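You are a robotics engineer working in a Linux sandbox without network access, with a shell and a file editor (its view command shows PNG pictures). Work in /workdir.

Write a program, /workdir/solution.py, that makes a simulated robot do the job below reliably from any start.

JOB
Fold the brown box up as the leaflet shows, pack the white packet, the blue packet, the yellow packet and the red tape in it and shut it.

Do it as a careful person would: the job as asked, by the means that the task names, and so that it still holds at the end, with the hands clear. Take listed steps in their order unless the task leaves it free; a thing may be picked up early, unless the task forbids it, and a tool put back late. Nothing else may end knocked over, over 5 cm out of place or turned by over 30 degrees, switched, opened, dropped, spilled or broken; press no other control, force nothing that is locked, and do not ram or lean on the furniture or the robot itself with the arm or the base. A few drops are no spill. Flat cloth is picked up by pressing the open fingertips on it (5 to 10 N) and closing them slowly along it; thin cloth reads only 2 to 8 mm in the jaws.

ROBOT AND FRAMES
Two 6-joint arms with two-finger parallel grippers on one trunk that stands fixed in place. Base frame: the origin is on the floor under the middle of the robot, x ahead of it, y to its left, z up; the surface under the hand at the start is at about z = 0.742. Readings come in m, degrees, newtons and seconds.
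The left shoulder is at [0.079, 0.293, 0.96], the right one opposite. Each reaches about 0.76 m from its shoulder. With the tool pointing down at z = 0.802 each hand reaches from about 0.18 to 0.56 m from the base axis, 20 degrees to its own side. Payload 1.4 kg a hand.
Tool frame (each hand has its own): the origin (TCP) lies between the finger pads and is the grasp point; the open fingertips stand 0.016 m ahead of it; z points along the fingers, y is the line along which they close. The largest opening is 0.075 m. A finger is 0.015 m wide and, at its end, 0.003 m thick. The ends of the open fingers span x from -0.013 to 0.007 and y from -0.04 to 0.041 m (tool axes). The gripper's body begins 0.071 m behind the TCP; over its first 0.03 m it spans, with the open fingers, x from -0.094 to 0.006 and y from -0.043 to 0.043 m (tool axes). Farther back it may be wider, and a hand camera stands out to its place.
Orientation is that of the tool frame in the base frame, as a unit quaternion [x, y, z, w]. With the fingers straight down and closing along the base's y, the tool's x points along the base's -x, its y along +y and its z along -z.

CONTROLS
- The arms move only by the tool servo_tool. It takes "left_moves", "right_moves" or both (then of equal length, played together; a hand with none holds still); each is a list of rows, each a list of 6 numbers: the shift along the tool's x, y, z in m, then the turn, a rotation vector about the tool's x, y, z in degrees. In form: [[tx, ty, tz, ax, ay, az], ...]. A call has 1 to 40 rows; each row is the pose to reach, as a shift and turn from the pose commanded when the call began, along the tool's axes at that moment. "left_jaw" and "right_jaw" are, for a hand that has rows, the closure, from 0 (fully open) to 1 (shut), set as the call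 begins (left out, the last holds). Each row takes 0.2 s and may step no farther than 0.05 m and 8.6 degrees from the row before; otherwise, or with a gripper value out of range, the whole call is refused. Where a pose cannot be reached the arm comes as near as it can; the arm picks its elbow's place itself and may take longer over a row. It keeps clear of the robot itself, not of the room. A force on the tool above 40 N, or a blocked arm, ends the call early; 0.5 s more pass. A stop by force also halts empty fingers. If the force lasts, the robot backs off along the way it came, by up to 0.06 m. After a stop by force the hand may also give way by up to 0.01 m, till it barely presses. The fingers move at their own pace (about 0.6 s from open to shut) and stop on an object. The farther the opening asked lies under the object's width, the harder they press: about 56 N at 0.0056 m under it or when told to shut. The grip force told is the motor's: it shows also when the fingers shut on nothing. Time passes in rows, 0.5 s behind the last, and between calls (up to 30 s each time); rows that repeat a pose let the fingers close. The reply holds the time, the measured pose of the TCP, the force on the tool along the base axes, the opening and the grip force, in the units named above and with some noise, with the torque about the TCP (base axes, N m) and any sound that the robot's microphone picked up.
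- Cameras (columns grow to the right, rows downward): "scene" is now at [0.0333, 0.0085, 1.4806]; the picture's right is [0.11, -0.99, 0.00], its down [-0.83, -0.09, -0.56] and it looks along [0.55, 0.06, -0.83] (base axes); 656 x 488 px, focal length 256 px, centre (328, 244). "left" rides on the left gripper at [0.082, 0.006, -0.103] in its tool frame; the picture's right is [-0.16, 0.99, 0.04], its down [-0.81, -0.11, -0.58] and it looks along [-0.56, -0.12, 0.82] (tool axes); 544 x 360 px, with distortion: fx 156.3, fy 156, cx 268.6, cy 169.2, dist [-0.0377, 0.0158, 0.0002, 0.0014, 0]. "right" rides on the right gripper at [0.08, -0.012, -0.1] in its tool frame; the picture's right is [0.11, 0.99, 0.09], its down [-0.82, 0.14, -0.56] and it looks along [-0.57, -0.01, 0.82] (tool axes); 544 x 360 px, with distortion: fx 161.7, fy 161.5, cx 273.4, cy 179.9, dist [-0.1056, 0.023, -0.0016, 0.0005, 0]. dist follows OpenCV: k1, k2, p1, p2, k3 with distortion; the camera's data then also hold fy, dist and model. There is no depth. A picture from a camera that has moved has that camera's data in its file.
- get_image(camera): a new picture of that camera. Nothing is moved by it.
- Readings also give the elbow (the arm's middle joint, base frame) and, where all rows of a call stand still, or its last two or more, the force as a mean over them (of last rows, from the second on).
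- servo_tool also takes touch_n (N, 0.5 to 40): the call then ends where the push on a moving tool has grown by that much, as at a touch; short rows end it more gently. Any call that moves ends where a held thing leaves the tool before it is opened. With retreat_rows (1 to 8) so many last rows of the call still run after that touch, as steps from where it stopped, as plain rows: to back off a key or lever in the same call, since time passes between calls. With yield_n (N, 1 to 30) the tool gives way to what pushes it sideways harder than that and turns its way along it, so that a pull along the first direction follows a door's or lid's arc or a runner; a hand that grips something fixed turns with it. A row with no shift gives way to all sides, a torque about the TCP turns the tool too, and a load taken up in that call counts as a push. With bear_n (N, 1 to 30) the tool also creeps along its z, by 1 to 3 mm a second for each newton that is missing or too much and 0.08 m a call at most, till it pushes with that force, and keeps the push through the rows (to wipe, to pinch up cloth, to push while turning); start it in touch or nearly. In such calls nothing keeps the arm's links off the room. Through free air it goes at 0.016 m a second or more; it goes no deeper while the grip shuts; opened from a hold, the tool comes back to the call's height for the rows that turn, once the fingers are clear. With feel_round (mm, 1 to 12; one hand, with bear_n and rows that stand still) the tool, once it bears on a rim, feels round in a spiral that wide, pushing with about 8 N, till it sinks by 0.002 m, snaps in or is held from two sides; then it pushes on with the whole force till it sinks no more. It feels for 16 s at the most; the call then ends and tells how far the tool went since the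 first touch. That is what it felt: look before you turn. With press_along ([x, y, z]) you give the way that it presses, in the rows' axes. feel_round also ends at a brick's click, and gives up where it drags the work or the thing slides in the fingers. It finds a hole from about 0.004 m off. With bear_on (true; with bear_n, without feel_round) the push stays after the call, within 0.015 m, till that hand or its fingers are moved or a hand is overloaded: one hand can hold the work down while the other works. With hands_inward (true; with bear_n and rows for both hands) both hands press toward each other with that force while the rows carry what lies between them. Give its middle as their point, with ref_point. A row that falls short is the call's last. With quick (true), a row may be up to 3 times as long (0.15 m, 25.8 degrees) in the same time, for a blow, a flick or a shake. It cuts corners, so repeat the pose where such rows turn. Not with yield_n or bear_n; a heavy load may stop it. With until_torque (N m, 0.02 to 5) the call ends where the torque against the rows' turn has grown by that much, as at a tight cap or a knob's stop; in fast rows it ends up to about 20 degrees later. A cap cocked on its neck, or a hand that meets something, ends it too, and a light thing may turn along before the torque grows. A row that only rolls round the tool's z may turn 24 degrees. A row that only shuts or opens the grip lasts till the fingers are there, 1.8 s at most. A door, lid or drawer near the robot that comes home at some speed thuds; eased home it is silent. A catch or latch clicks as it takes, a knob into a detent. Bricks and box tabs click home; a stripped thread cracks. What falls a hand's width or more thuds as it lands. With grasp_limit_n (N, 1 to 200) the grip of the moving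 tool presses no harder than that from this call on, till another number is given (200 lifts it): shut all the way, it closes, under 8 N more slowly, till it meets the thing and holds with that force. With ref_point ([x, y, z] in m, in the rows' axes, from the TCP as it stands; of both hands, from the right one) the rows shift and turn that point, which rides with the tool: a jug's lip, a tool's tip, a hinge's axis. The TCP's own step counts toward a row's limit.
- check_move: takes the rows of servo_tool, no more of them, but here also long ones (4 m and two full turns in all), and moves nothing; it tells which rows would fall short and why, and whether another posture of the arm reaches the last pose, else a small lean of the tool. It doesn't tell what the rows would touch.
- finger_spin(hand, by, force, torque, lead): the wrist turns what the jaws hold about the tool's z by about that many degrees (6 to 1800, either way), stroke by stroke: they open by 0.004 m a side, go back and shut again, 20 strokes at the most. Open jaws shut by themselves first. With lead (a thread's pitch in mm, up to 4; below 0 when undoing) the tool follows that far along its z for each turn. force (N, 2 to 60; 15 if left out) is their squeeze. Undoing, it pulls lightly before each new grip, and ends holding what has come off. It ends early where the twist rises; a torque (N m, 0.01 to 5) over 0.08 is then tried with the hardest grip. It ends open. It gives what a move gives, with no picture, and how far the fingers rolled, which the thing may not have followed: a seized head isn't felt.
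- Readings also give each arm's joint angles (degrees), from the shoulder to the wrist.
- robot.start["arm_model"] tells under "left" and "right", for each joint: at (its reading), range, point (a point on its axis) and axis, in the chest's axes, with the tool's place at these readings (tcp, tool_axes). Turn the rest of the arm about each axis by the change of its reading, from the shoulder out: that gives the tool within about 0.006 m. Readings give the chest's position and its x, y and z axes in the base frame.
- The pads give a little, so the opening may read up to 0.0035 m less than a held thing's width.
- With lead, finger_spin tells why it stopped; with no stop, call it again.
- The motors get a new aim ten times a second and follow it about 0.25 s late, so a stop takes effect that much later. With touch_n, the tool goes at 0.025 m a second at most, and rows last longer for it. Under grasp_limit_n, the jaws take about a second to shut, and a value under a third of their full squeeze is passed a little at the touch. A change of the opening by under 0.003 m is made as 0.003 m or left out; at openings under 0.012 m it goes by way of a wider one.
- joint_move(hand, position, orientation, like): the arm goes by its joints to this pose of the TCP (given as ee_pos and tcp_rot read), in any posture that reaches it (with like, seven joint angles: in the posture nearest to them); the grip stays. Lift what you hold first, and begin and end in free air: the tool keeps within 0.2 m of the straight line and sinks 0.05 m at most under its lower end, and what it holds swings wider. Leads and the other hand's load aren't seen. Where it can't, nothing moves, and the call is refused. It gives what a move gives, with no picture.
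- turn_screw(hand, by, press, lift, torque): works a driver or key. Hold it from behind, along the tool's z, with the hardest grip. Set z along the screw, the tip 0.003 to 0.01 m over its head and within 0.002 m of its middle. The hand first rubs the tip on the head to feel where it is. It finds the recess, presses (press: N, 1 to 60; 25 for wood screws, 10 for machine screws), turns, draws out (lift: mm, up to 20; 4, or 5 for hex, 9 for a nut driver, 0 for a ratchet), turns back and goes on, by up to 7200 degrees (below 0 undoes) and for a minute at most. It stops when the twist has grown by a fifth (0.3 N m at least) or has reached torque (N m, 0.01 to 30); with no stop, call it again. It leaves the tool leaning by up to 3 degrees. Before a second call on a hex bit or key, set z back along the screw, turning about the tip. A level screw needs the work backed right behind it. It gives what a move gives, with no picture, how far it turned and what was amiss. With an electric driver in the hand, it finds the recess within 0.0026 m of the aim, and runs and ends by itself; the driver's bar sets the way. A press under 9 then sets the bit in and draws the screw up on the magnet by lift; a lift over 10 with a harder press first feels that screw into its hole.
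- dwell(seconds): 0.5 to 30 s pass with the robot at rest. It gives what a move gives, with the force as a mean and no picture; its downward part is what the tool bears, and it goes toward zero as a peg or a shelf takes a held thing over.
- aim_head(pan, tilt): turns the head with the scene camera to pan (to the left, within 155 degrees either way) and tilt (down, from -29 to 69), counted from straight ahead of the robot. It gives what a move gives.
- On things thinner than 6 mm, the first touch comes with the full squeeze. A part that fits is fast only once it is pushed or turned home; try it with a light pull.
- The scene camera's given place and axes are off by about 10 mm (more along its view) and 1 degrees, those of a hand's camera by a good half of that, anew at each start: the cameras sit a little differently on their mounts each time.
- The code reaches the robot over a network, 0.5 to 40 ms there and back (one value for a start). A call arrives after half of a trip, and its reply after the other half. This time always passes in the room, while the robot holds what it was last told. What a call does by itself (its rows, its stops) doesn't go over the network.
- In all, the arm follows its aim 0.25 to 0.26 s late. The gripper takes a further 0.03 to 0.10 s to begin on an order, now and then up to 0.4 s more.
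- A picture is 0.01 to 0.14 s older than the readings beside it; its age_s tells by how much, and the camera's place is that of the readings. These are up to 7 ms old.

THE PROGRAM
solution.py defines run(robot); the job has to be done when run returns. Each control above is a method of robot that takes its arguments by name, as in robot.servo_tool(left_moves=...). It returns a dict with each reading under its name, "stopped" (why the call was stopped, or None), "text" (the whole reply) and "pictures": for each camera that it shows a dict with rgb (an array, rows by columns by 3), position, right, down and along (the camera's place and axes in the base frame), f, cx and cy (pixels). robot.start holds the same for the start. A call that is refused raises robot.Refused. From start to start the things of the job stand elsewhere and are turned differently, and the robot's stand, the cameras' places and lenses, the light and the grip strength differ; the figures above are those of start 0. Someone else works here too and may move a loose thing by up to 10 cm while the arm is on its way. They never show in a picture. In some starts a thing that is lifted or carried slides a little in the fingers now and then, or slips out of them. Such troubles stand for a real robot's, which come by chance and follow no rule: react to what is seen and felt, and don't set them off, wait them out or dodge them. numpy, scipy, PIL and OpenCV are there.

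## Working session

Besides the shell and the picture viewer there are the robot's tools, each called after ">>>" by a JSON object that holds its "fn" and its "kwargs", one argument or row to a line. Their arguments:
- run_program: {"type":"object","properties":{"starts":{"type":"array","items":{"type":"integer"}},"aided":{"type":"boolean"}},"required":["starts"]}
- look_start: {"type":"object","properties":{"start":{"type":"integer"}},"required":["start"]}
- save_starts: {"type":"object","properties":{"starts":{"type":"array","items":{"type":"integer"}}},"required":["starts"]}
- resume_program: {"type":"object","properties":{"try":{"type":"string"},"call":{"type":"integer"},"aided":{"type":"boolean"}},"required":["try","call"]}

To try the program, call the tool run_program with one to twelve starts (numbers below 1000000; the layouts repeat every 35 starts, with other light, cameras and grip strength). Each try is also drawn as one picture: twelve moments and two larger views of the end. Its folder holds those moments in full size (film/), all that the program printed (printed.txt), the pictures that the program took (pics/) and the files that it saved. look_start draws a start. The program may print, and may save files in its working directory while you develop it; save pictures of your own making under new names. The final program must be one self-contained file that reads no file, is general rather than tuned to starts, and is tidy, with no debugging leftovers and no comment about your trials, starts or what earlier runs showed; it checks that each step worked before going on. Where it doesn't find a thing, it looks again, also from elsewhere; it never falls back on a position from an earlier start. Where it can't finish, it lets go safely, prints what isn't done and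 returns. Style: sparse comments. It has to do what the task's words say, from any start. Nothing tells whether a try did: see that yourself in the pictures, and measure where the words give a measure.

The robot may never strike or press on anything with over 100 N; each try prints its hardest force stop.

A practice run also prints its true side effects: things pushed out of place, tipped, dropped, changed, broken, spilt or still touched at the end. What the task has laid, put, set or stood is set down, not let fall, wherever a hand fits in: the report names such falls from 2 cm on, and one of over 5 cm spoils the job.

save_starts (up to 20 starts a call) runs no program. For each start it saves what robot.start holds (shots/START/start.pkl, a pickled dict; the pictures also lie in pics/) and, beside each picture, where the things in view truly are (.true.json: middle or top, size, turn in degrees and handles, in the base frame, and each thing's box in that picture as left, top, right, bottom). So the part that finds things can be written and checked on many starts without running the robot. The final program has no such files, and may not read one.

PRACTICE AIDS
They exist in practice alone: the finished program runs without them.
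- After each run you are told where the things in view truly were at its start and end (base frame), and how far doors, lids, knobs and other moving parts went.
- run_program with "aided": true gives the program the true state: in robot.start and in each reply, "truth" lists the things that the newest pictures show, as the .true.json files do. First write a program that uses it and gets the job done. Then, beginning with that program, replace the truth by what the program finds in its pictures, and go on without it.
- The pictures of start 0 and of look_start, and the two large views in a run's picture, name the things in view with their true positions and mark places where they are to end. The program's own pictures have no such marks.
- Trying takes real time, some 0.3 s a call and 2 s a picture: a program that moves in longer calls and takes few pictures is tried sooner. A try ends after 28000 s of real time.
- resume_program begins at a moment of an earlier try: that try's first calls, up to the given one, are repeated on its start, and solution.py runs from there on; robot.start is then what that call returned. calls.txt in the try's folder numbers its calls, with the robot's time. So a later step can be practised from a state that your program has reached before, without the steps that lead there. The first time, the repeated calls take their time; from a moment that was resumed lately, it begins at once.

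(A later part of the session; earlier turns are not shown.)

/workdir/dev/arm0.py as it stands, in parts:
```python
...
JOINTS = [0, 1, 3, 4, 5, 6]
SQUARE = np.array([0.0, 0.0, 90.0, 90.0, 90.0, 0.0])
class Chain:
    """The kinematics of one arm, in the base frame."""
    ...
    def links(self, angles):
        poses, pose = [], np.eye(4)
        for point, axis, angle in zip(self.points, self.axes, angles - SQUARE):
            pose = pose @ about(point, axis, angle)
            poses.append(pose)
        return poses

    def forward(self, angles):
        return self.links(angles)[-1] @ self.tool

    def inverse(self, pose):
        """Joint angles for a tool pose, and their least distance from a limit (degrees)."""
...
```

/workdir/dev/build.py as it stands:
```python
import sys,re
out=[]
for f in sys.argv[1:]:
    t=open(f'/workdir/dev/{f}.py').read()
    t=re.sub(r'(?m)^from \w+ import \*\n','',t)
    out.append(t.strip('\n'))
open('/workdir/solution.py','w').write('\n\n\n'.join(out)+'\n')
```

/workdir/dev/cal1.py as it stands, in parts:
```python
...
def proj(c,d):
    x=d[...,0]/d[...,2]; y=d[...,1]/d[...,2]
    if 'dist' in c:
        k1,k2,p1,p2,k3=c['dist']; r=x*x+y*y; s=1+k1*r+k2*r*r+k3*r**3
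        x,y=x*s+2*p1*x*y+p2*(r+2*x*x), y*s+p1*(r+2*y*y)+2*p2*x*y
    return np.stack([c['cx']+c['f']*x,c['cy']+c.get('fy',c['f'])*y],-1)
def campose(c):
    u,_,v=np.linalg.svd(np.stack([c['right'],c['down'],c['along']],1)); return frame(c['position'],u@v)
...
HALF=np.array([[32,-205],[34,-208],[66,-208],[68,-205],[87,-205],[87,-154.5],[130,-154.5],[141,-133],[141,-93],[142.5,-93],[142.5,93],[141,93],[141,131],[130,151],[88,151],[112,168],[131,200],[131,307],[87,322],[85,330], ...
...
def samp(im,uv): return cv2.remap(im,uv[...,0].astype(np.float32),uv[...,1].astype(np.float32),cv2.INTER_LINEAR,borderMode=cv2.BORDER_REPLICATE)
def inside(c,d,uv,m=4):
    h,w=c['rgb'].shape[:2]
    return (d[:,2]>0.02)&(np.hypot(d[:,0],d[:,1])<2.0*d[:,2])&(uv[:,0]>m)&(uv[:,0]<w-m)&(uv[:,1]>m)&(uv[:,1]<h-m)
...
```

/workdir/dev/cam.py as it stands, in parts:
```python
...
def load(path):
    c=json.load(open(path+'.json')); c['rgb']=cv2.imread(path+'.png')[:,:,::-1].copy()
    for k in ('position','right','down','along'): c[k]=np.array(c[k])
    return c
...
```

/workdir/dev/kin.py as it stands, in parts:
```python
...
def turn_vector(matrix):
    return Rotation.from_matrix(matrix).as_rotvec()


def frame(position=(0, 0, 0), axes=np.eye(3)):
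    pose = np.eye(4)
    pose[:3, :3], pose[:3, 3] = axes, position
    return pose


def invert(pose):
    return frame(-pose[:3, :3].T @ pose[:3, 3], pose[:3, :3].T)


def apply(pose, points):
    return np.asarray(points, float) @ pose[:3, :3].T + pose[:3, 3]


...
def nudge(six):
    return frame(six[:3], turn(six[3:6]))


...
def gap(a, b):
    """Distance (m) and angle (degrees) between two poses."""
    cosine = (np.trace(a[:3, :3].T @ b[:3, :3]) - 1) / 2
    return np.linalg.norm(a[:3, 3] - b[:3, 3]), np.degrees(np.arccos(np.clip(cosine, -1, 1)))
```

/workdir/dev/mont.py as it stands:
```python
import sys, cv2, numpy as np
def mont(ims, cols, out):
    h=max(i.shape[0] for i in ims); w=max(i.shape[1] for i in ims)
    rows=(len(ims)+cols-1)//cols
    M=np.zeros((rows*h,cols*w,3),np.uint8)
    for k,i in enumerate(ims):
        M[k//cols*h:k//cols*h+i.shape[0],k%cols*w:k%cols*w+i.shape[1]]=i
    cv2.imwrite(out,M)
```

View /workdir/view/a.png

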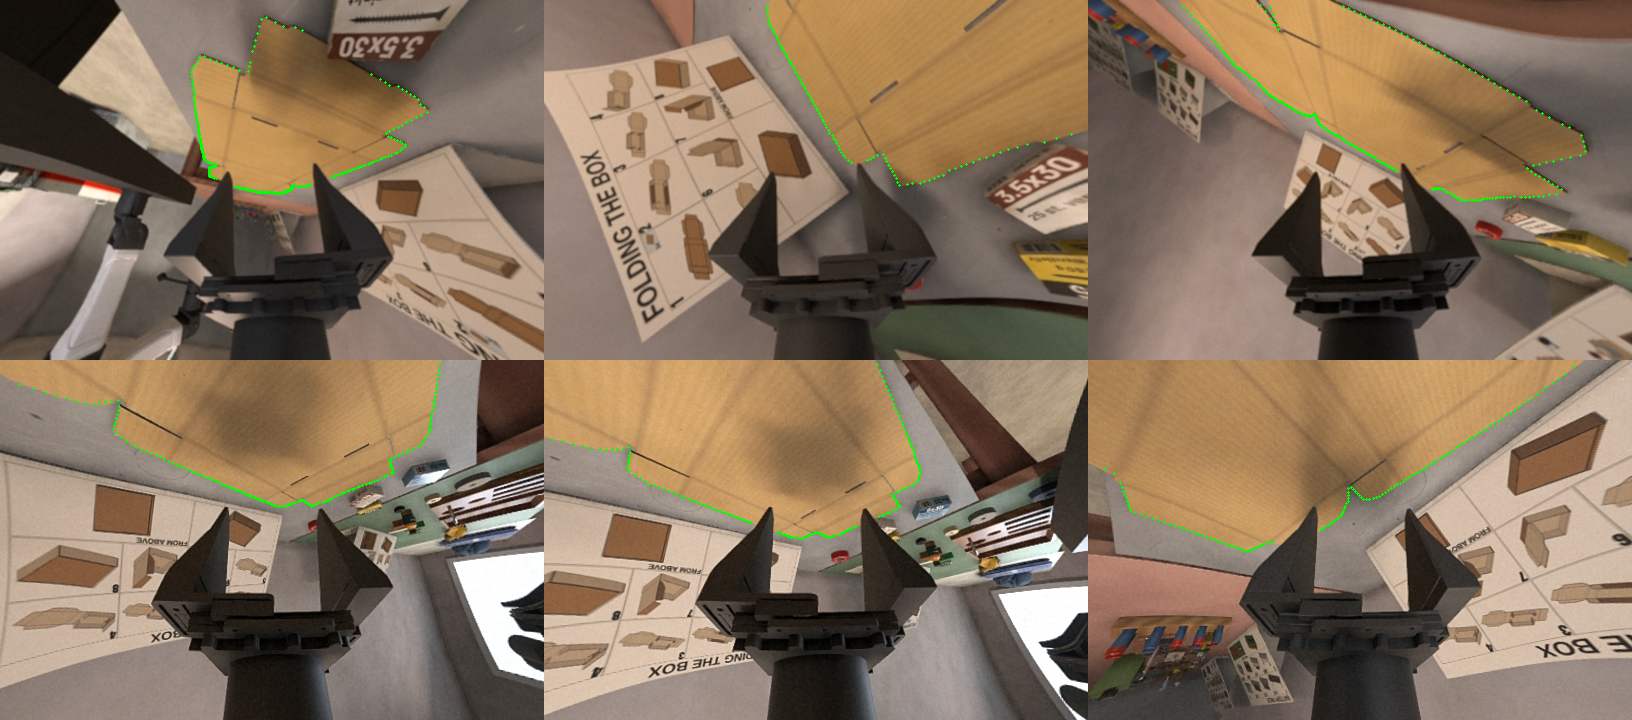

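```bash
cd /workdir/dev; cat > cal2.py <<'E'
from cal1 import *
np.set_printoptions(precision=2,suppress=True,linewidth=200)
ALL=pickle.load(open('cal1.pkl','rb'))
# mosaic
v,u=np.meshgrid(np.arange(-215,385,0.32),np.arange(-150,150,0.32))
P=np.stack([u,v,0*u+1.5],-1).reshape(-1,3)/1000
acc=np.zeros((len(P),3));W=np.zeros(len(P))
for st in (0,23):
  for h,r,c,F in ALL[st][1][1:]:
    d=apply(F['T'],P); uv=proj(c,d); ok=inside(c,d,uv)
    uv=uv.reshape(*u.shape,2)
    J1=np.linalg.norm(np.gradient(uv,axis=0),axis=2); J2=np.linalg.norm(np.gradient(uv,axis=1),axis=2)
    w=np.minimum(J1,J2).ravel()**5*ok*(samp(cv2.dilate(c['mask'],np.ones((7,7),np.uint8)),uv).ravel()==0)
    w=np.nan_to_num(w)
    acc+=w[:,None]*samp(c['rgb'].astype(np.float32),uv).reshape(-1,3); W+=w
im=np.clip(acc/(W[:,None]+1e-20)*1.2,0,255).reshape(*u.shape,3).astype(np.uint8)[:,:,::-1].copy()
for p in np.vstack([HALF,HALF*[-1,1]]): cv2.circle(im,(int((p[1]+215)/.32),int((p[0]+150)/.32)),2,(255,0,0),-1)
for y in (-154.3,-147.7,-96.6,96.6,147.6,330):
    for x in (0,50,91.5,-50,-91.5): cv2.circle(im,(int((y+215)/.32),int((x+150)/.32)),2,(0,0,255),-1)
cv2.imwrite('../view/a.png',im)
for st,(B,out) in ALL.items():
    s=pickle.load(open(f'../shots/{st}/start.pkl','rb'))
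    h,r,c,F=out[0]; E=invert(campose(c))@B@invert(F['T']); print('scene err',E[:3,3]*1000,np.degrees(turn_vector(E[:3,:3])))
    for hand in ('left','right'):
        ch=Chain(s['arm_model'][hand],s['chest position'])
        D=[]
        for h,r,c,F in out:
            if h!=hand: continue
            Tr=frame(r[h+'_ee_pos'],Rotation.from_quat(r[h+'_tcp_rot']).as_matrix())
            D.append((np.array(r[h+'_joint angles'])[JOINTS],Tr,campose(c),c,F))
        M=invert(D[0][1])@D[0][2]
        def grav(q):
            L=ch.links(q); com=[(1,(ch.points[1]+ch.points[2])/2,1.4),(2,(ch.points[2]+ch.points[3])/2,1.0),(3,ch.points[3]+[.02,0,-.05],.45),(4,ch.wrist,.35),(5,ch.wrist+[-.01,0,-.08],.6)]
            return np.array([sum(np.cross(apply(L[k],p)-apply(L[j],ch.points[j]),[0,0,-9.8*m])@(L[j][:3,:3]@ch.axes[j]) for k,p,m in com if k>=j) for j in range(6)])
        Q=[ch.inverse(d[2]@invert(M))[0] for d in D]; G=[grav(q) for q in Q]
        def pred(x,i):
            q=Q[i]
            return nudge(x[24:30]*1e-3)@ch.forward(q+x[:6]+x[12:18]*G[i]+x[18:24]*(q-SQUARE)/100)@M@nudge(x[6:12]*1e-3)
        for name,on in (('off',[0,1]),('off+grav',[0,1,2]),('off+gain',[0,1,3]),('off+base',[0,1,4]),('all',[0,1,2,3,4])):
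            sig=np.concatenate([np.full(6,[3,10,.5,2,15][k] if k in on else 1e-4) for k in range(5)])
            def res(x):
                return np.concatenate([((proj(d[3],apply(invert(pred(x*sig,i))@B,d[4]['P']))-proj(d[3],apply(d[4]['T'],d[4]['P'])))*d[4]['n']).sum(1)[::3] for i,d in enumerate(D)])
            r=least_squares(lambda x:np.r_[res(x),x],np.zeros(30),loss='soft_l1'); x=r.x*sig
            E=[(B@invert(d[4]['T'])@invert(M@nudge(x[6:12]*1e-3)),pred(x,i)@invert(M@nudge(x[6:12]*1e-3))) for i,d in enumerate(D)]
            print(st,hand,name,'px %.2f'%res(r.x).std(),'tip mm/deg',np.median([gap(*e) for e in E],0)*[1000,1],*[x[6*k:6*k+6] for k in on if name in('off+grav','all')])
E
time python3 cal2.py
```

```text
scene err [ -3.42   7.35 -25.93] [ 0.43  0.02 -0.2 ]
0 left off px 0.93 tip mm/deg [2.51 0.67]
0 left off+grav px 0.84 tip mm/deg [2.47 0.67] [ 0.18 -0.95  1.36 -1.49  0.34 -4.77] [ 1.33  0.16 -6.46 -0.28 -0.59  1.31] [ 0.    0.07 -0.18  0.78 -0.07  0.92]
0 left off+gain px 0.85 tip mm/deg [2.6  0.65]
0 left off+base px 0.73 tip mm/deg [1.44 0.26]
0 left all px 0.64 tip mm/deg [1.46 0.25] [-0.21 -0.17 -1.11 -0.74  0.23 -4.92] [ 1.05  1.05 -7.65 -0.39 -0.19  1.66] [ 0.   -0.08  0.31  0.48  0.5   0.17] [ 0.05  2.33  1.06  0.69  0.53 -0.25] [  7.98  -2.99  -5.18   0.23 -12.68  -1.98]
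0 right off px 0.68 tip mm/deg [1.85 0.44]
0 right off+grav px 0.51 tip mm/deg [1.48 0.4 ] [ 0.64 -0.25 -0.14  0.02  1.86 -0.56] [ 0.54  2.63 13.66  0.22 -5.1  -3.8 ] [-0.    0.04 -0.03  0.51 -0.28  0.43]
0 right off+gain px 0.40 tip mm/deg [1.46 0.38]
0 right off+base px 0.43 tip mm/deg [1.72 0.34]
0 right all px 0.24 tip mm/deg [1.01 0.24] [ 0.59  0.38 -0.34  0.1   1.73 -0.53] [-0.66  3.17 12.75 -1.05 -2.47 -1.8 ] [-0.    0.03  0.01  0.54 -0.14  0.18] [-0.77 -0.01  0.04  0.11 -0.52  0.07] [  9.56  -0.47  -2.29  -2.23 -11.33   3.28]
scene err [ 7.68 -4.45  8.14] [-0.33 -0.38  0.13]
4 left off px 1.33 tip mm/deg [3.3 0.9]
4 left off+grav px 1.06 tip mm/deg [2.93 0.7 ] [ 0.08 -0.86 -0.39 -1.37  0.81 -5.46] [ -1.59  -6.44  -5.97 -11.31   0.32   2.71] [-0.    0.08  0.11  1.11 -0.88  0.21]
4 left off+gain px 1.13 tip mm/deg [2.85 0.84]
4 left off+base px 0.48 tip mm/deg [1.11 0.29]
4 left all px 0.34 tip mm/deg [0.91 0.22] [-0.06  0.33 -0.07 -1.61  0.2  -5.23] [ -0.8   -5.68  -7.83 -14.17   0.43   2.65] [ 0.    0.09  0.09 -0.02  0.    0.1 ] [-0.26 -0.72 -0.36 -0.87 -0.5  -0.17] [ 23.71  -3.71  -2.71  -1.37 -28.73  -4.06]
4 right off px 0.83 tip mm/deg [2.35 0.52]
4 right off+grav px 0.65 tip mm/deg [2.01 0.42] [ 0.72 -0.01 -0.41 -0.    1.46 -3.5 ] [ -1.87   3.07 -13.06  -5.86  -4.03  -6.27] [ 0.    0.02  0.    0.55 -0.11  0.34]
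4 right off+gain px 0.67 tip mm/deg [2.15 0.43]
4 right off+base px 0.52 tip mm/deg [2.14 0.42]
4 right all px 0.36 tip mm/deg [1.45 0.26] [ 0.27 -1.41  0.02  0.17  1.52 -3.57] [ -1.26   2.31 -11.73  -6.63  -4.86  -7.57] [-0.    0.17  0.    0.79 -0.24  0.09] [-0.02 -0.63  0.6   0.35 -0.85 -0.06] [ 5.46  3.09 -1.41 -1.53 -5.98  2.13]
scene err [-15.59   1.29   1.5 ] [ 0.44  0.46 -0.05]
23 left off px 0.85 tip mm/deg [2.91 0.76]
23 left off+grav px 0.69 tip mm/deg [2.47 0.63] [ 0.33 -1.06  0.43 -2.12 -0.23 -1.42] [ -3.43   0.96  -3.99 -13.14   2.98   5.16] [ 0.    0.07  0.12  0.16 -0.09  0.07]
23 left off+gain px 0.62 tip mm/deg [1.95 0.55]
23 left off+base px 0.49 tip mm/deg [1.53 0.4 ]
23 left all px 0.38 tip mm/deg [1.23 0.29] [ 0.21  0.63 -1.11 -1.78 -0.46 -1.36] [ -2.76  -0.4   -1.55 -12.19   2.14   4.09] [ 0.   -0.02  0.14  0.25 -0.32  0.11] [-0.29  0.62 -0.11 -0.43 -0.37 -0.12] [  7.7    2.73  -2.37  -1.71 -15.8   -2.21]
23 right off px 1.55 tip mm/deg [2.5  0.52]
23 right off+grav px 1.08 tip mm/deg [2.83 0.55] [ 0.03  0.48 -0.03  1.1   0.94 -2.88] [ 4.51  0.39 -0.37 -6.48  0.52 -1.56] [-0.    0.   -0.26  1.04 -0.7   0.33]
23 right off+gain px 0.92 tip mm/deg [2.48 0.56]
23 right off+base px 0.50 tip mm/deg [2.53 0.52]
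23 right all px 0.34 tip mm/deg [1.65 0.3 ] [ 0.09  0.31  1.6   0.2   0.82 -2.56] [ 3.38  3.7  -1.11 -5.51  1.19 -0.8 ] [-0.    0.07 -0.23  0.81  0.16  0.08] [-0.39 -1.1  -0.8  -0.65 -0.47  0.04] [ 25.85   1.42  -5.3   -1.57 -25.53   4.22]
real	0m41.636s
user	1m16.808s
sys	0m0.674s
```

View /workdir/view/a.png

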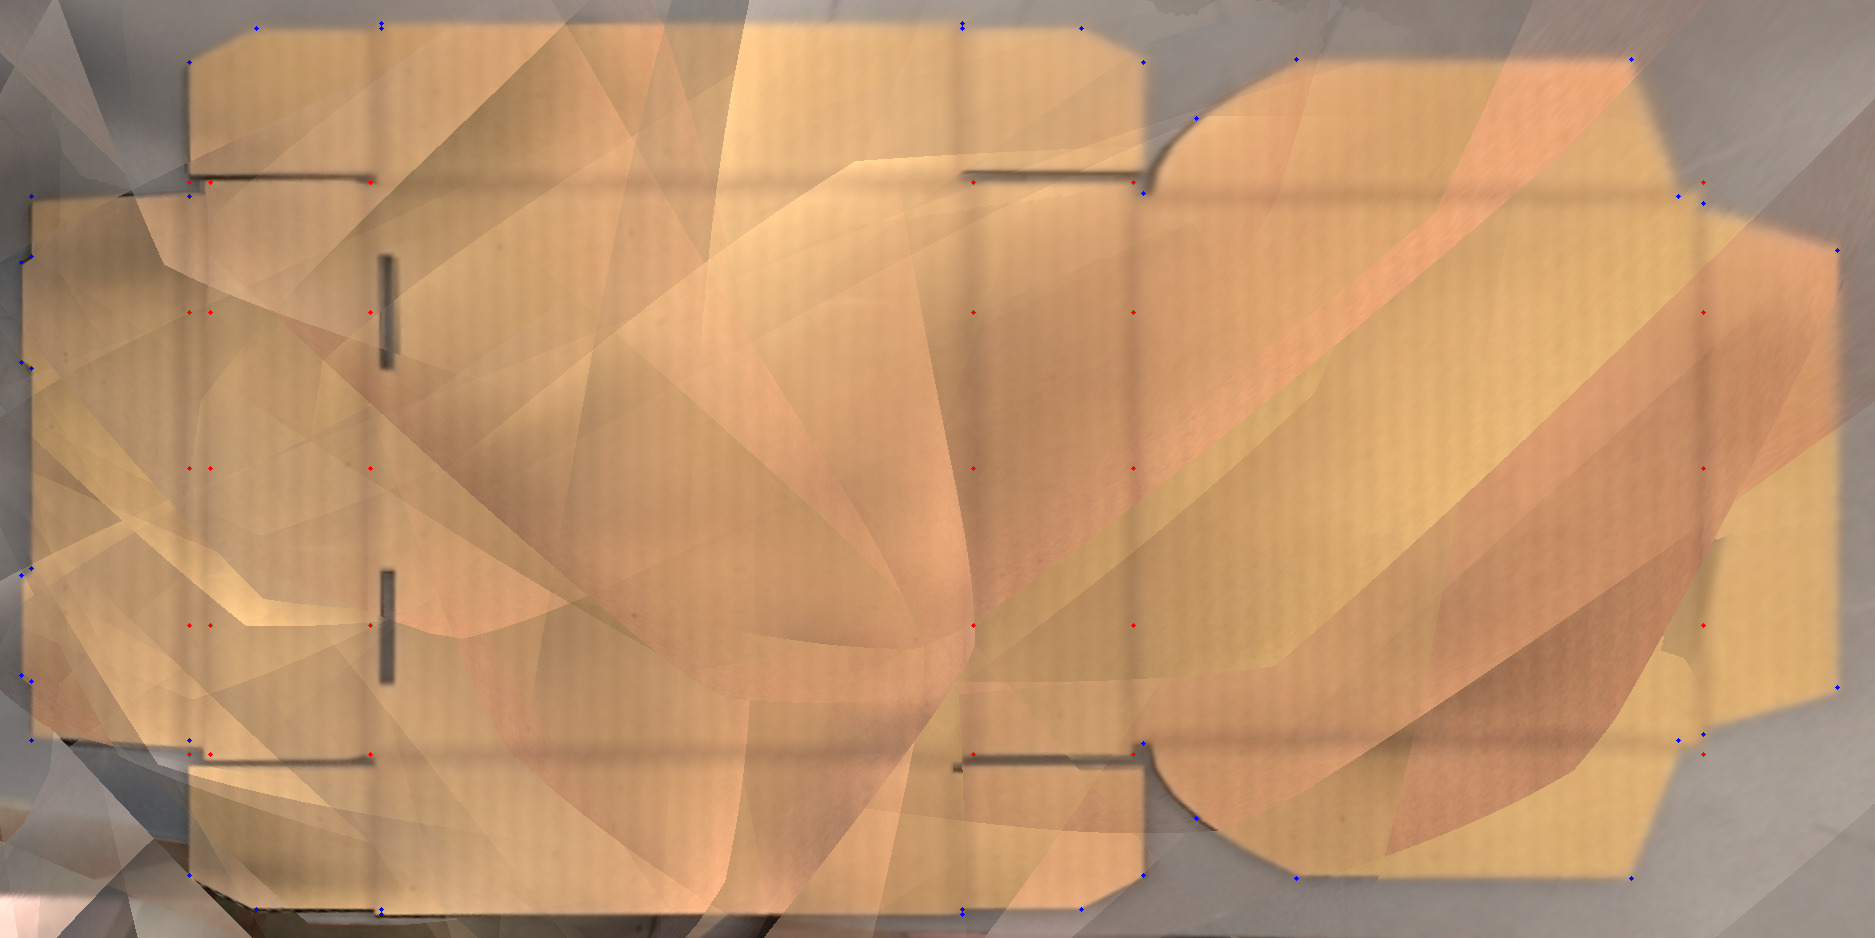

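```bash
cd /workdir/dev; cat > cal3.py <<'E'
from cal1 import *
np.set_printoptions(precision=2,suppress=True,linewidth=250)
ALL=pickle.load(open('cal1.pkl','rb'))
names=['off','cam','grav','gain','base','play','len','f']
SIG=[[2,2,2,2,2,4],[6,6,10,10,10,10],[.5]*6,[1]*6,[3,3,3,15,20,3],[.3]*6,[3]*6,[.02,.02,1e-5,1e-5,1e-5,1e-5]]
for st,(B,out) in ALL.items():
    s=pickle.load(open(f'../shots/{st}/start.pkl','rb'))
    for hand in ('left','right'):
        ch=Chain(s['arm_model'][hand],s['chest position'])
        D=[]
        for h,r,c,F in out:
            if h!=hand: continue
            Tr=frame(r[h+'_ee_pos'],Rotation.from_quat(r[h+'_tcp_rot']).as_matrix())
            D.append((np.array(r[h+'_joint angles'])[JOINTS],Tr,campose(c),c,F))
        M=invert(D[0][1])@D[0][2]
        def grav(q):
            L=ch.links(q); com=[(1,(ch.points[1]+ch.points[2])/2,1.4),(2,(ch.points[2]+ch.points[3])/2,1.0),(3,ch.points[3]+[.02,0,-.05],.45),(4,ch.wrist,.35),(5,ch.wrist+[-.01,0,-.08],.6)]
            return np.array([sum(np.cross(apply(L[k],p)-apply(L[j],ch.points[j]),[0,0,-9.8*m])@(L[j][:3,:3]@ch.axes[j]) for k,p,m in com if k>=j) for j in range(6)])
        Q=[ch.inverse(d[2]@invert(M))[0] for d in D]; G=[grav(q) for q in Q]
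        foot=frame(ch.points[0])
        def pred(x,i):
            q=Q[i]; q=q+x[0]+x[2]*G[i]+x[3]*(q-SQUARE)/100+x[5]*np.tanh(G[i]/[1,.3,.3,.1,.1,.02])
            L=ch.links(q); T=L[-1]@ch.tool
            T[:3,3]+=(L[1][:3,2]*x[6][0]+L[2][:3,0]*x[6][1]+L[3][:3,2]*x[6][2]+L[2][:3,1]*x[6][3])*1e-3
            return foot@nudge(x[4]*1e-3)@invert(foot)@T@M@nudge(x[1]*1e-3)
        line=''
        for on in ([0,1,4],[0,1,4,2],[0,1,4,5],[0,1,4,7],[0,1,4,2,5,7],[0,1,4,2,5,7,3],[0,1,4,2,5,7,6]):
            sig=np.array(SIG)[on]
            def full(x):
                X=np.zeros((8,6)); X[on]=x.reshape(-1,6)*sig; return X
            def res(x):
                X=full(x)
                return np.concatenate([((proj({**d[3],'dist':d[3]['dist']+[X[7][1],0,0,0,0]},apply(invert(pred(X,i))@B,d[4]['P'][::4])*[1,1,1+X[7][0]])-d[4]['m'][::4])*d[4]['n'][::4]).sum(1) for i,d in enumerate(D)])
            r=least_squares(lambda x:np.r_[res(x),x*.5],np.zeros(sig.size),loss='cauchy',f_scale=.7,max_nfev=25); X=full(r.x)
            line+=' '+'+'.join(names[k] for k in on[3:])+' %.2f'%np.median(abs(res(r.x)))
            if len(on)==6: keep=X
        print(st,hand,line); print('    ',*[names[k]+str(keep[k]) for k in (0,1,4,2,5)],keep[7][:2]*100)
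E
time OMP_NUM_THREADS=1 python3 cal3.py
```

```text
0 left   0.37 grav 0.26 play 0.32 f 0.36 grav+play+f 0.26 grav+play+f+gain 0.24 grav+play+f+len 0.24
     off[ 0.02 -1.57  1.02 -0.95  0.16 -4.72] cam[ 1.04 -0.18 -8.23 -1.59  1.63  1.91] base[ -1.79  -3.09  -5.23   1.83 -13.12  -0.  ] grav[-0.    0.11 -0.09  0.64 -0.1   0.01] play[ 0.   -0.03  0.02 -0.05  0.08  0.17] [-0.31  0.44]
0 right   0.29 grav 0.19 play 0.23 f 0.29 grav+play+f 0.19 grav+play+f+gain 0.19 grav+play+f+len 0.19
     off[ 0.49 -0.5   0.44 -0.01  1.8  -0.67] cam[-0.59  2.88 14.15  0.1  -1.24 -0.89] base[  1.4    3.37  -2.28  -1.31 -11.82   0.06] grav[ 0.    0.07 -0.05  0.37  0.39 -0.03] play[ 0.   -0.01  0.01  0.1  -0.01  0.15] [ 0.4  -0.15]
4 left   0.26 grav 0.22 play 0.26 f 0.27 grav+play+f 0.22 grav+play+f+gain 0.21 grav+play+f+len 0.21
     off[ 0.04  0.21  0.32 -1.56  0.24 -5.21] cam[ -1.04  -5.86  -7.61 -14.65   1.09   2.66] base[ -0.83  -3.41  -0.74  -0.96 -26.71  -0.  ] grav[-0.    0.06  0.07  0.47  0.53  0.04] play[-0.    0.    0.01  0.01 -0.    0.15] [-0.05 -0.18]
4 right   0.24 grav 0.23 play 0.24 f 0.24 grav+play+f 0.22 grav+play+f+gain 0.22 grav+play+f+len 0.21
     off[ 0.45 -0.65  0.44 -0.34  1.61 -3.63] cam[ -1.16   3.35 -12.13  -6.01  -4.79  -5.6 ] base[ 1.28  4.68 -0.61 -0.82 -5.81  0.06] grav[-0.    0.05  0.    0.33  0.41  0.01] play[ 0.   -0.01  0.01  0.15  0.05  0.06] [ 0.2  -0.11]
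23 left   0.29 grav 0.24 play 0.28 f 0.31 grav+play+f 0.24 grav+play+f+gain 0.23 grav+play+f+len 0.23
     off[ 0.24 -0.33 -0.14 -1.47 -0.41 -1.27] cam[ -2.78   0.09  -1.95 -10.99   2.52   4.74] base[ -5.22   3.45  -4.87  -4.98 -18.37  -0.03] grav[-0.    0.08 -0.03  0.59  0.65  0.09] play[-0.   -0.01 -0.   -0.04 -0.12  0.14] [-0.16  0.01]
23 right   0.25 grav 0.23 play 0.22 f 0.24 grav+play+f 0.21 grav+play+f+gain 0.20 grav+play+f+len 0.21
     off[ 0.27  0.02  0.82  0.29  0.94 -2.49] cam[ 3.45  4.04  0.81 -3.85  2.29 -0.2 ] base[  4.13   3.47  -3.27  -0.92 -25.53   0.03] grav[-0.    0.07 -0.03  0.23  0.65  0.04] play[0.   0.   0.02 0.23 0.01 0.05] [ 0.74 -0.18]
real	0m58.506s
user	0m58.392s
sys	0m0.072s
```

```bash
cd /workdir/dev
cat > kin.py <<'E'
import cv2
import numpy as np
from scipy import ndimage
from scipy.optimize import least_squares
from scipy.spatial.transform import Rotation

MM = 0.001
EX, EY, UP = np.eye(3)


class Failed(Exception):
    pass


# ---------------------------------------------------------------- geometry


def unit(v):
    v = np.asarray(v, float)
    return v / np.maximum(np.linalg.norm(v, axis=-1, keepdims=True), 1e-12)


def sind(degrees):
    return np.sin(np.radians(degrees))


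def cosd(degrees):
    return np.cos(np.radians(degrees))


def turn(vector):
    """Rotation matrix of a rotation vector in degrees."""
    return cv2.Rodrigues(np.radians(np.asarray(vector, float)))[0]


def turn_vector(matrix):
    return Rotation.from_matrix(matrix).as_rotvec(degrees=True)


def frame(position=(0, 0, 0), axes=np.eye(3)):
    pose = np.eye(4)
    pose[:3, :3], pose[:3, 3] = axes, position
    return pose


def invert(pose):
    return frame(-pose[:3, :3].T @ pose[:3, 3], pose[:3, :3].T)


def apply(pose, points):
    return np.asarray(points, float) @ pose[:3, :3].T + pose[:3, 3]


def about(point, axis, degrees):
    """The motion that turns about a line."""
    axes = turn(np.asarray(axis, float) * degrees)
    return frame(point - axes @ point, axes)


def nudge(six):
    """A small motion, from three shifts in mm and three turns in degrees."""
    return frame(np.asarray(six[:3]) * MM, turn(six[3:6]))


def blend(a, b, share):
    spin = turn_vector(a[:3, :3].T @ b[:3, :3])
    return frame(a[:3, 3] + share * (b[:3, 3] - a[:3, 3]), a[:3, :3] @ turn(share * spin))


def gap(a, b):
    """Distance (m) and angle (degrees) between two poses."""
    cosine = (np.trace(a[:3, :3].T @ b[:3, :3]) - 1) / 2
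    return np.linalg.norm(a[:3, 3] - b[:3, 3]), np.degrees(np.arccos(np.clip(cosine, -1, 1)))
E
cat > arm.py <<'E'
from kin import *

# ---------------------------------------------------------------- arms

JOINTS = [0, 1, 3, 4, 5, 6]
SQUARE = np.array([0.0, 0.0, 90.0, 90.0, 90.0, 0.0])
DOWN = np.diag([-1.0, 1.0, -1.0])
TIP = frame([0, 0, 0.016])
SAG = np.array([0, 0.07, 0.02, 0.5, 0.5, 0.5])  # degrees per N m


class Arm:
    """One arm with its calibration. Its poses are those of the point between the fingertips."""

    def __init__(self, name, model, chest):
        self.name = name
        self.range = np.array(model["range"])[JOINTS]
        self.points, self.axes = [], []
        pose = frame(chest)
        for j, angle in zip(JOINTS, SQUARE):
            point, axis = np.array(model["point"][j]), unit(model["axis"][j])
            self.points.append(apply(pose, point))
            self.axes.append(np.round(pose[:3, :3] @ axis))
            pose = pose @ about(point, axis, angle - model["at"][j])
        tool_axes = np.round(pose[:3, :3] @ np.array(model["tool_axes"]).T)
        self.tool = frame(apply(pose, model["tcp"]), tool_axes) @ TIP
        self.wrist = np.array([*self.points[3][:2], self.points[4][2]])
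        self.offsets, self.foot, self.mount = np.zeros(6), np.eye(4), np.eye(4)
        self.aim = self.read = None
        self.opening, self.force = 0.075, np.zeros(3)

    def links(self, angles):
        poses, pose = [], np.eye(4)
        for point, axis, angle in zip(self.points, self.axes, angles - SQUARE):
            pose = pose @ about(point, axis, angle)
            poses.append(pose)
        return poses

    def forward(self, angles):
        return self.links(angles)[-1] @ self.tool

    def inverse(self, pose):
        """Joint angles for a pose, and their least distance from a limit."""
        foot, shoulder, elbow, fore = self.points[:4]
        motion = pose @ invert(self.tool)
        wrist = apply(motion, self.wrist) - foot
        heading = np.arctan2(wrist[1], wrist[0])
        m = turn(-np.degrees(heading) * UP) @ motion[:3, :3]
        pitch, roll = np.arctan2(m[0, 2], m[2, 2]), np.arctan2(m[1, 0], m[1, 1])
        lean = -np.arcsin(np.clip(m[1, 2], -1, 1))
        drop = fore[2] - self.wrist[2]
        out = np.hypot(*wrist[:2]) + drop * np.sin(pitch) - (shoulder - foot)[0]
        high = wrist[2] + drop * np.cos(pitch) - (shoulder - foot)[2]
        upper, lower = np.linalg.norm(elbow - shoulder), np.linalg.norm(fore - elbow)
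        cosine = (out ** 2 + high ** 2 - upper ** 2 - lower ** 2) / (2 * upper * lower)
        bend = np.arccos(np.clip(cosine, -1, 1))
        first = np.arctan2(out, high) - np.arctan2(lower * np.sin(bend), upper + lower * np.cos(bend))
        second = bend + np.arctan2((fore - elbow)[2], (fore - elbow)[0])
        angles = np.degrees([heading * self.axes[0][2], first, second, np.pi + pitch - first - second,
                             np.pi / 2 + lean * self.axes[4][0], roll * self.axes[5][2]])
        stretch = np.degrees(bend) - 18 - 200 * max(cosine - 1, 0)
        return angles, min(np.min(angles - self.range[:, 0]), np.min(self.range[:, 1] - angles), stretch)

    def sag(self, angles):
        links, p = self.links(angles), self.points
        middles = [p[0], (p[1] + p[2]) / 2, (p[2] + p[3]) / 2, p[3] + [0.02, 0, -0.05], self.wrist,
                   self.wrist + [-0.01, 0, -0.08]]
        weights = 9.8 * np.array([0, 1.4, 1.0, 0.45, 0.35, 0.6])
        places = np.array([apply(link, middle) for link, middle in zip(links, middles)])
        torques = np.zeros(6)
        for j, link in enumerate(links):
            lever, axis = weights[j:] @ (places[j:] - apply(link, p[j])), link[:3, :3] @ self.axes[j]
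            torques[j] = lever[0] * axis[1] - lever[1] * axis[0]
        return SAG * torques

    def to_true(self, read):
        angles = self.inverse(read)[0]
        return self.foot @ self.forward(angles + self.offsets + self.sag(angles))

    def to_read(self, pose):
        angles = self.inverse(invert(self.foot) @ pose)[0] - self.offsets
        return self.forward(angles - self.sag(angles))

    def margin(self, pose):
        angles, margin = self.inverse(invert(self.foot) @ pose)
        angles = angles - self.offsets
        return min(margin, np.min(angles - self.range[:, 0]), np.min(self.range[:, 1] - angles))

    @property
    def pose(self):
        return self.to_true(self.read)

    @property
    def goal(self):
        return self.to_true(self.aim)
E
cat > vis0.py <<'E'
from arm import *

# ---------------------------------------------------------------- pictures


class View:
    """A picture with its camera."""

    def __init__(self, picture):
        self.rgb = np.asarray(picture["rgb"], np.float32)
        self.focal = np.array([picture["f"], picture.get("fy", picture["f"])])
        self.centre = np.array([picture["cx"], picture["cy"]]) - 0.5
        self.dist = np.array(picture.get("dist", np.zeros(5)), float)
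        u, _, v = np.linalg.svd(np.stack([picture["right"], picture["down"], picture["along"]], 1))
        self.given = self.pose = frame(picture["position"], u @ v)
        self.arm = self.hand = self.angles = None
        self.hidden = np.zeros(self.rgb.shape[:2], np.uint8)

    def pixels(self, local):
        depth = np.maximum(local[..., 2], 1e-3)
        x, y = local[..., 0] / depth, local[..., 1] / depth
        k1, k2, p1, p2, k3 = self.dist
        r = np.minimum(x * x + y * y, 9)
        scale = 1 + r * (k1 + r * (k2 + r * k3))
        return self.centre + self.focal * np.stack([x * scale + 2 * p1 * x * y + p2 * (r + 2 * x * x),
                                                    y * scale + 2 * p2 * x * y + p1 * (r + 2 * y * y)], -1)

    def project(self, points):
        return self.pixels(apply(invert(self.pose), points))

    def shows(self, local, border=4):
        pixels = self.pixels(local)
        framed = np.all((pixels > border) & (pixels < np.array(self.rgb.shape[1::-1]) - border), -1)
        return framed & (local[..., 2] > 0.02) & (np.hypot(local[..., 0], local[..., 1]) < 2 * local[..., 2])


def sample(image, pixels):
    pixels = np.asarray(pixels, np.float32)
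    if pixels.ndim == 2:
        return sample(image, pixels[None])[0]
    return cv2.remap(image, pixels[..., 0], pixels[..., 1], cv2.INTER_LINEAR, borderMode=cv2.BORDER_REPLICATE)


HALF_OUTLINE = np.array([
    [32, -205], [34, -208], [66, -208], [68, -205], [86.3, -205], [88.7, -154.5], [130, -154.5], [141, -133],
    [141, -93], [142.5, -93], [142.5, 93], [141, 93], [141, 131], [130, 151], [88, 152], [100, 157], [112, 168],
    [122, 182], [131, 200], [131, 307], [88, 323], [83.5, 330], [71, 373]])
OUTLINE = np.vstack([HALF_OUTLINE, (HALF_OUTLINE * [-1, 1])[::-1]])


def rim(polygon, step=5):
    """Points (mm) along a counter-clockwise polygon, with the directions of its edges."""
    points, ways = [], []
    for a, b in zip(polygon, np.roll(polygon, -1, 0)):
        count = int(np.linalg.norm(b - a) / step)
        for k in range(count if count > 1 else 0):
            points.append([*(a + (b - a) * (k + 0.5) / count), 0])
            ways.append([*unit(b - a), 0])
    return np.array(points), np.array(ways)


def top_view(view, height, x_range, y_range, step):
    xs, ys = np.meshgrid(np.arange(*x_range, step), np.arange(*y_range, step), indexing="ij")
    points = np.stack([xs, ys, np.full_like(xs, height)], -1)
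    return sample(view.rgb, view.project(points)), points


def search_blank(view, height):
    """The rough pose of the flat blank anywhere in the view, and how well its outline matches."""
    step = 0.004
    image, points = top_view(view, height, (-0.2, 1.1), (-0.95, 0.85), step)
    warmth = cv2.GaussianBlur((image[..., 0] - image[..., 2]) / (image.sum(2) + 30), (0, 0), 1.5)
    slope = np.stack(np.gradient(warmth), -1)
    slope /= np.linalg.norm(slope, axis=2, keepdims=True) + 0.01
    edge, ways = rim(OUTLINE, 8)
    middle, best = np.array([0, 80, 0]), (-1, None)
    for yaw in range(0, 360, 2):
        axes = turn(yaw * UP)
        cells = np.round((edge - middle) @ axes.T * MM / step).astype(int) + 80
        score = sum(slope[i:i - 161, j:j - 161] @ inward[:2].astype(np.float32)
                    for (i, j, _), inward in zip(cells, np.cross(UP, ways) @ axes.T)) / len(cells)
        i, j = np.unravel_index(score.argmax(), score.shape)
        if score[i, j] > best[0]:
            best = score[i, j], frame(points[i + 80, j + 80] - axes @ middle * MM, axes)
    return best[1], best[0]


def trace_blank(view, box, reaches):
    """Fits the flat blank's outline. Gives its points in the box's frame, their pixels and the edges' normals."""
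    pose = invert(view.pose) @ box
    inner = apply(pose, [[x, y, 0] for x in np.linspace(-0.06, 0.06, 9) for y in np.linspace(-0.15, 0.3, 30)])
    if view.shows(inner).sum() < 20:
        return None
    colours = sample(view.rgb, view.pixels(inner[view.shows(inner)]))
    card = np.median(colours[colours.sum(1) >= 0.6 * np.percentile(colours.sum(1), 85)], 0)
    warmth = (view.rgb[..., 0] - view.rgb[..., 2]) / max(card[0] - card[2], 20)
    points, ways = rim(OUTLINE)
    points = (points + 1.5 * UP) * MM
    for reach in reaches:
        local = apply(pose, points)
        pixels = view.pixels(local)
        along = unit(view.pixels(apply(pose, points + ways * MM)) - pixels)
        normals = along[:, ::-1] * [-1, 1]
        steps = np.arange(-reach - 2, reach + 2.1, 0.5)
        lines = pixels[:, None] + steps[:, None] * normals[:, None]
        profile = sum(sample(warmth, lines + k * along[:, None]) for k in (-1, 0, 1)) / 3
        fall = -2 * ndimage.gaussian_filter1d(profile, 1.5, axis=1, order=1)
        peak, row = fall[:, 4:-4].argmax(1) + 4, np.arange(len(points))
        before, top, after = fall[row, peak - 1], fall[row, peak], fall[row, peak + 1]
        shift = steps[peak] + 0.25 * np.clip((before - after) / (before - 2 * top + after - 1e-9), -2, 2)
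        found = pixels + shift[:, None] * normals
        good = view.shows(local) & (top > 0.1) & (top >= before) & (top >= after) & (sample(view.hidden, found) == 0)
        if good.sum() < 60:
            return None
        trace = points[good], found[good], normals[good]
        fit = least_squares(lambda x: np.r_[misfit(view, nudge(x) @ pose, trace), x[:3] * reach * 0.03],
                            np.zeros(6), loss="cauchy", f_scale=max(reach / 6, 0.4))
        pose = nudge(fit.x) @ pose
    close = np.abs(misfit(view, pose, trace)) < 0.7
    if close.sum() < max(60, 0.6 * (view.shows(local) & (sample(view.hidden, pixels) == 0)).sum()):
        return None
    return tuple(part[close] for part in trace)


def misfit(view, pose, trace):
    points, found, normals = trace
    return ((view.pixels(apply(pose, points)) - found) * normals).sum(1)


def calibrate(arms, box, traced):
    """Fits the arms' errors, the cameras' mounts and the blank's pose to all traced views."""
    arm_spread = [0.5, 0.8, 0.8, 1.3, 1.3, 4, 3, 3, 9, 0.45, 0.3, 0.3, 1.5, 1.5, 1.5, 0.15, 0.5, 0.05]
    spread = np.array(2 * arm_spread + [8, 8, 18, 0.6, 0.6, 0.6] + [30, 30, 15, 5])

    def unpack(x):
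        x = x * spread
        for arm, part in zip(arms, (x[:18], x[18:36])):
            foot = frame(arm.points[0] - 0.03 * UP)
            arm.offsets, arm.mount = part[:6], nudge(part[6:12])
            arm.foot = foot @ nudge(part[12:] + [0, 0, 0, 0, -0.9, 0]) @ invert(foot)
        return nudge(x[36:42]), box @ nudge([*x[42:45], 0, 0, x[45]])

    def errors(x):
        head, place = unpack(x)
        parts = []
        for view, trace in traced:
            arm = view.arm
            camera = view.given @ head if arm is None else \
                arm.foot @ arm.forward(view.angles + arm.offsets) @ view.bracket @ arm.mount
            parts.append(misfit(view, invert(camera) @ place, trace))
        return parts

    def residuals(x):
        miss = np.concatenate(errors(x))
        return np.r_[miss / (1 + miss ** 2) ** 0.25, x]

    x = least_squares(residuals, np.zeros(len(spread)), max_nfev=40).x
    return *unpack(x), [np.median(np.abs(part)) for part in errors(x)], x * spread
E
cat > rig0.py <<'E'
from vis0 import *

# ---------------------------------------------------------------- robot

FINGER = np.array([[3, 0, 0], [-4, 0, 0], [3, 3, 0], [-4, 3, 0], [8, 0, -70], [8, 24, -70], [-35, 0, -70], [-35, 20, -70], [5,5,-90], [-60, 0, -90]]) * MM
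PALM = np.array([[x, y, z] for x in (-94, 8) for y in (-48, 48) for z in (-85, -125)]) * MM


class Rig:
    def __init__(self, robot):
        self.robot = robot
        start = robot.start
        self.arms = [Arm(name, start["arm_model"][name], start["chest position"]) for name in ("left", "right")]
        self.left, self.right = self.arms
        self.head = np.eye(4)
        self.note(start)
        for arm in self.arms:
            arm.aim = arm.read
            arm.bracket = invert(arm.read) @ View(start["pictures"][arm.name]).given

    def note(self, reply):
        for arm in self.arms:
            axes = Rotation.from_quat(reply[arm.name + "_tcp_rot"]).as_matrix()
            arm.read = frame(reply[arm.name + "_ee_pos"], axes) @ TIP
            arm.opening, arm.force = reply[arm.name + "_opening"], np.array(reply[arm.name + "_wrist_force"])
        return reply

    def look(self, arm=None):
        name = arm.name if arm else "scene"
        view = View(self.robot.get_image(camera=name)["pictures"][name])
        if arm is None:
            view.pose = view.given @ self.head
            return view
        read = view.given @ invert(arm.bracket)
        angles = arm.inverse(read)[0]
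        view.arm, view.bracket, view.angles = arm, arm.bracket, angles + arm.sag(angles)
        view.pose = arm.to_true(read) @ arm.bracket @ arm.mount
        to_camera = invert(arm.bracket @ arm.mount)
        for body in (PALM, FINGER + EY * arm.opening / 2, (FINGER + EY * arm.opening / 2) * [1, -1, 1]):
            cv2.fillConvexPoly(view.hidden, cv2.convexHull(view.pixels(apply(to_camera, body)).astype(np.int32)), 1)
        view.hidden = cv2.dilate(view.hidden, np.ones((15, 15), np.uint8))
        return view

    def jump(self, arm, pose):
        tcp = arm.to_read(pose) @ invert(TIP)
        self.note(self.robot.joint_move(hand=arm.name, position=tcp[:3, 3].tolist(),
                                        orientation=Rotation.from_matrix(tcp[:3, :3]).as_quat().tolist()))
        arm.aim = tcp @ TIP

    def send(self, rows, jaws=None, **options):
        """Plays rows of motor-side poses."""
        count = max(len(r) for r in rows.values())
        rows = {arm: r + [r[-1]] * (count - len(r)) for arm, r in rows.items()}
        for first in range(0, count, 40):
            call = dict(options)
            for arm, poses in rows.items():
                steps = [TIP @ invert(arm.aim) @ pose @ invert(TIP) for pose in poses[first:first + 40]]
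                call[arm.name + "_moves"] = [[*map(float, s[:3, 3]), *map(float, turn_vector(s[:3, :3]))] for s in steps]
                if jaws and arm in jaws:
                    call[arm.name + "_jaw"] = float(np.clip(1 - jaws[arm] / 0.075, 0, 1))
            reply = self.note(self.robot.servo_tool(**call))
            short = reply["stopped"] or "out of reach" in reply["text"]
            for arm, poses in rows.items():
                arm.aim = arm.read if short else poses[first:first + 40][-1]
            self.robot.moved(self, {a: p[first:first + 40] for a, p in rows.items()}, reply)
            if short:
                break
        return reply

    def move(self, paths, speed=0.08, jaws=None, wait=0, **options):
        """Moves the fingertips through the poses given for each arm, in straight lines."""
        paths = {arm: [arm.goal] + (list(p) if isinstance(p, list) else [p]) for arm, p in paths.items()}
        rows = {arm: [] for arm in paths}
        for k in range(1, max(map(len, paths.values()))):
            legs = {arm: (p[min(k - 1, len(p) - 1)], p[min(k, len(p) - 1)]) for arm, p in paths.items()}
            count = max(1, *(int(np.ceil(max(gap(*leg)[0] / (0.2 * speed), gap(*leg)[1] / 7))) for leg in legs.values()))
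            for arm, leg in legs.items():
                rows[arm] += [arm.to_read(blend(*leg, (i + 1) / count)) for i in range(count)]
        return self.send({arm: r + r[-1:] * wait for arm, r in rows.items()}, jaws, **options)

    def swing(self, goals, jaws=None):
        """Moves by the joints."""
        rows = {}
        for arm, pose in goals.items():
            a, b = arm.inverse(arm.aim)[0], arm.inverse(arm.to_read(pose))[0]
            for count in range(2, 200, 2):
                poses = [arm.forward(a + (b - a) * k / count) for k in range(count + 1)]
                if all(np.all(np.less(gap(p, q), (0.04, 8))) for p, q in zip(poses, poses[1:])):
                    break
            rows[arm] = poses[1:] + poses[-1:]
        return self.send(rows, jaws)

    def settle(self, arm, pose, within=0.001, tries=3):
        for _ in range(tries):
            miss = pose[:3, 3] - arm.pose[:3, 3]
            if np.linalg.norm(miss) < within:
                break
            self.move({arm: frame(miss) @ arm.goal}, wait=1)

    def parked(self, arm):
        side = 1 if arm is self.left else -1
        return frame([0.2, 0.52 * side, 1.0], turn(UP * 55 * side) @ DOWN)

    def survey_poses(self, arm, box):
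        """Poses that show the blank to the hand's camera with the joints set as differently as may be."""
        random, found = np.random.default_rng(0), []
        edge = apply(box, rim(OUTLINE, 15)[0] * MM)
        for _ in range(4000):
            place = apply(box, random.uniform([-0.1, -0.22, 0.09], [0.15, 0.3, 0.17]))
            heading = np.degrees(np.arctan2(*(place - arm.points[0])[1::-1]))
            pitch, lean, roll = random.uniform([-55, -40, -95], [15, 40, 95])
            pose = frame(place, turn(heading * UP) @ turn(pitch * EY) @ turn(lean * EX) @ turn(roll * UP) @ DOWN)
            seen = apply(invert(pose @ arm.bracket), edge)
            x, y = (seen[:, :2] / np.maximum(seen[:, 2:], 1e-3)).T
            if np.mean((np.abs(x) < 1.5) & (y > -0.95) & (y < np.where(np.abs(x) > 0.9, 0.8, 0))) < 0.6:
                continue
            angles, margin = arm.inverse(pose)
            if margin > 6 and apply(pose, [-0.044, 0, -0.18])[0] > 0.2:
                found.append((angles / [20, 25, 30, 25, 25, 60], pose))
            if len(found) == 80:
                break
        chosen = found[:1]
        while len(chosen) < min(7, len(found)):
            chosen.append(max(found, key=lambda f: min(np.linalg.norm(f[0] - c[0]) for c in chosen)))
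        return [pose for _, pose in sorted(chosen, key=lambda c: c[0][5])]

    def survey(self):
        for arm in self.arms:
            self.jump(arm, self.parked(arm))
        self.robot.aim_head(pan=-15, tilt=60)
        scene = self.look()
        box, score = search_blank(scene, 0.7435)
        traced = [(scene, trace_blank(scene, box, (5, 3, 2)))]
        for arm in self.arms:
            for pose in self.survey_poses(arm, box):
                self.swing({arm: pose})
                view = self.look(arm)
                traced.append((view, trace_blank(view, box, (30, 25, 16, 10, 6, 3, 2))))
            self.swing({arm: self.parked(arm)})
        self.head, self.box, misses, x = calibrate(self.arms, box, [t for t in traced if t[1]])
        log('survey', score, [t[1] and len(t[1][0]) for t in traced], np.round(misses, 2), '\n', x[:18], '\n', x[18:36], '\n', x[36:], '\n', self.box[:3, 3] * 1000, turn_vector(self.box[:3, :3]))
E
cat > dbg.py <<'E'
from rig0 import *
import pickle, os, re
np.set_printoptions(precision=1, suppress=True, linewidth=220)
def log(*a):
    with open('log.txt', 'a') as f: print(*a, file=f)
SHORT={'right side':'Rs','left side':'Ls','right front ear':'RFe','left front ear':'LFe','right back ear':'RBe','left back ear':'LBe','front wall':'fw','wall top':'top','inner wall':'in','back wall':'bw','lid':'lid','right lid wing':'Rw','left lid wing':'Lw','lid flap':'flap'}
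class Spy:
    def __init__(self, robot, calls=0):
        self.r, self.calls, self.start, self.Refused, self.truth, self.track = robot, calls, robot.start, robot.Refused, robot.start.get('truth'), []
    def __getattr__(self, name):
        def call(**k):
            self.calls += 1
            reply = getattr(self.r, name)(**k)
            self.truth = reply.get('truth')
            extra = [l for l in reply['text'].split('\n') if not re.match(r'(left|right)(_| joints)|time_s|chest|head|taken', l)]
            if extra or reply['stopped']: log('  #', self.calls, name, reply['stopped'], extra)
            if name == 'get_image':
                os.makedirs('my', exist_ok=True); cv2.imwrite(f'my/{self.calls:03d}_{k["camera"]}.png', reply['pictures'][k['camera']]['rgb'][:, :, ::-1])
            return reply
        return call
    def moved(self, rig, rows, reply):
        for a, p in rows.items():
            self.track.append((self.calls, a.name, np.array([a.inverse(x)[0] for x in p]), a.inverse(a.read)[0], a.force))
        pickle.dump(self.track, open('track.pkl', 'wb'))
    def state(self):
        out = []
        for t in self.truth or []:
            if t['name'] == 'brown box': out.insert(0, f"box{[round(c*1000) for c in t['centre']]} {t['yaw']:.0f}/{t['tilt']}")
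            elif t['name'][10:] in SHORT and 'now' in t: out.append(f"{SHORT[t['name'][10:]]}={t['now']:.0f}")
        return ' '.join(out[:1] + sorted(o for o in out[1:]))
def save(rig, name):
    robot, rig.robot = rig.robot, None
    pickle.dump((robot.calls, {k: v for k, v in rig.__dict__.items() if k not in ('arms', 'left', 'right')}, [a.__dict__ for a in rig.arms]), open(name + '.pkl', 'wb'))
    rig.robot = robot
    log('== saved', name, 'at call', robot.calls, robot.state())
def load(cls, robot, path):
    calls, d, arms = pickle.load(open('/workdir/runs/' + path + '.pkl', 'rb'))
    rig = cls.__new__(cls); rig.__dict__.update(d); rig.robot = Spy(robot, calls); rig.arms = []
    for a in arms:
        arm = Arm.__new__(Arm); arm.__dict__.update(a); rig.arms.append(arm)
    rig.left, rig.right = rig.arms
    return rig
def tell(rig, what, *arms):
    B = invert(rig.box)
    log(f'{rig.robot.calls} {what}:', *[f"{a.name[0]} at{apply(B, a.pose[:3,3])*1000} cmd{apply(B, a.goal[:3,3])*1000} d{gap(a.pose,a.goal)[1]:.1f} F{B[:3,:3]@a.force} o{a.opening*1000:.1f}" for a in arms], rig.robot.state())
E
cat > x1.py <<'E'
from dbg import *
def run(robot):
    rig = Rig(Spy(robot))
    rig.survey()
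    save(rig, 'survey')
E
python3 build.py kin arm vis0 rig0 dbg x1
python3 -c "
from dbg import *
import time
for st in (0,4,23):
    b,data=pickle.load(open(f'../runs/005_start{st}/cal.pkl','rb'))
    v=View(data[0][2]); t=time.time(); B,s=search_blank(v,.7435); print(B[:3,3]*1000,turn_vector(B[:3,:3]),s,b['centre'],b['yaw'],time.time()-t,len(trace_blank(v,B,(5,3,2))[0]))
"
```

```text
[ 471.4 -115.7  743.5] [  -0.   -0. -168.] 0.5409464 [0.477, -0.112, 0.743] -168.0 0.715111255645752 321
[ 396.6 -143.7  743.5] [  0.   0. 168.] 0.57434994 [0.393, -0.143, 0.75] 168.0 0.7130982875823975 323
[ 362.4 -158.2  743.5] [  -0.   -0. -176.] 0.6711234 [0.367, -0.153, 0.746] -175.0 0.7141993045806885 323
```

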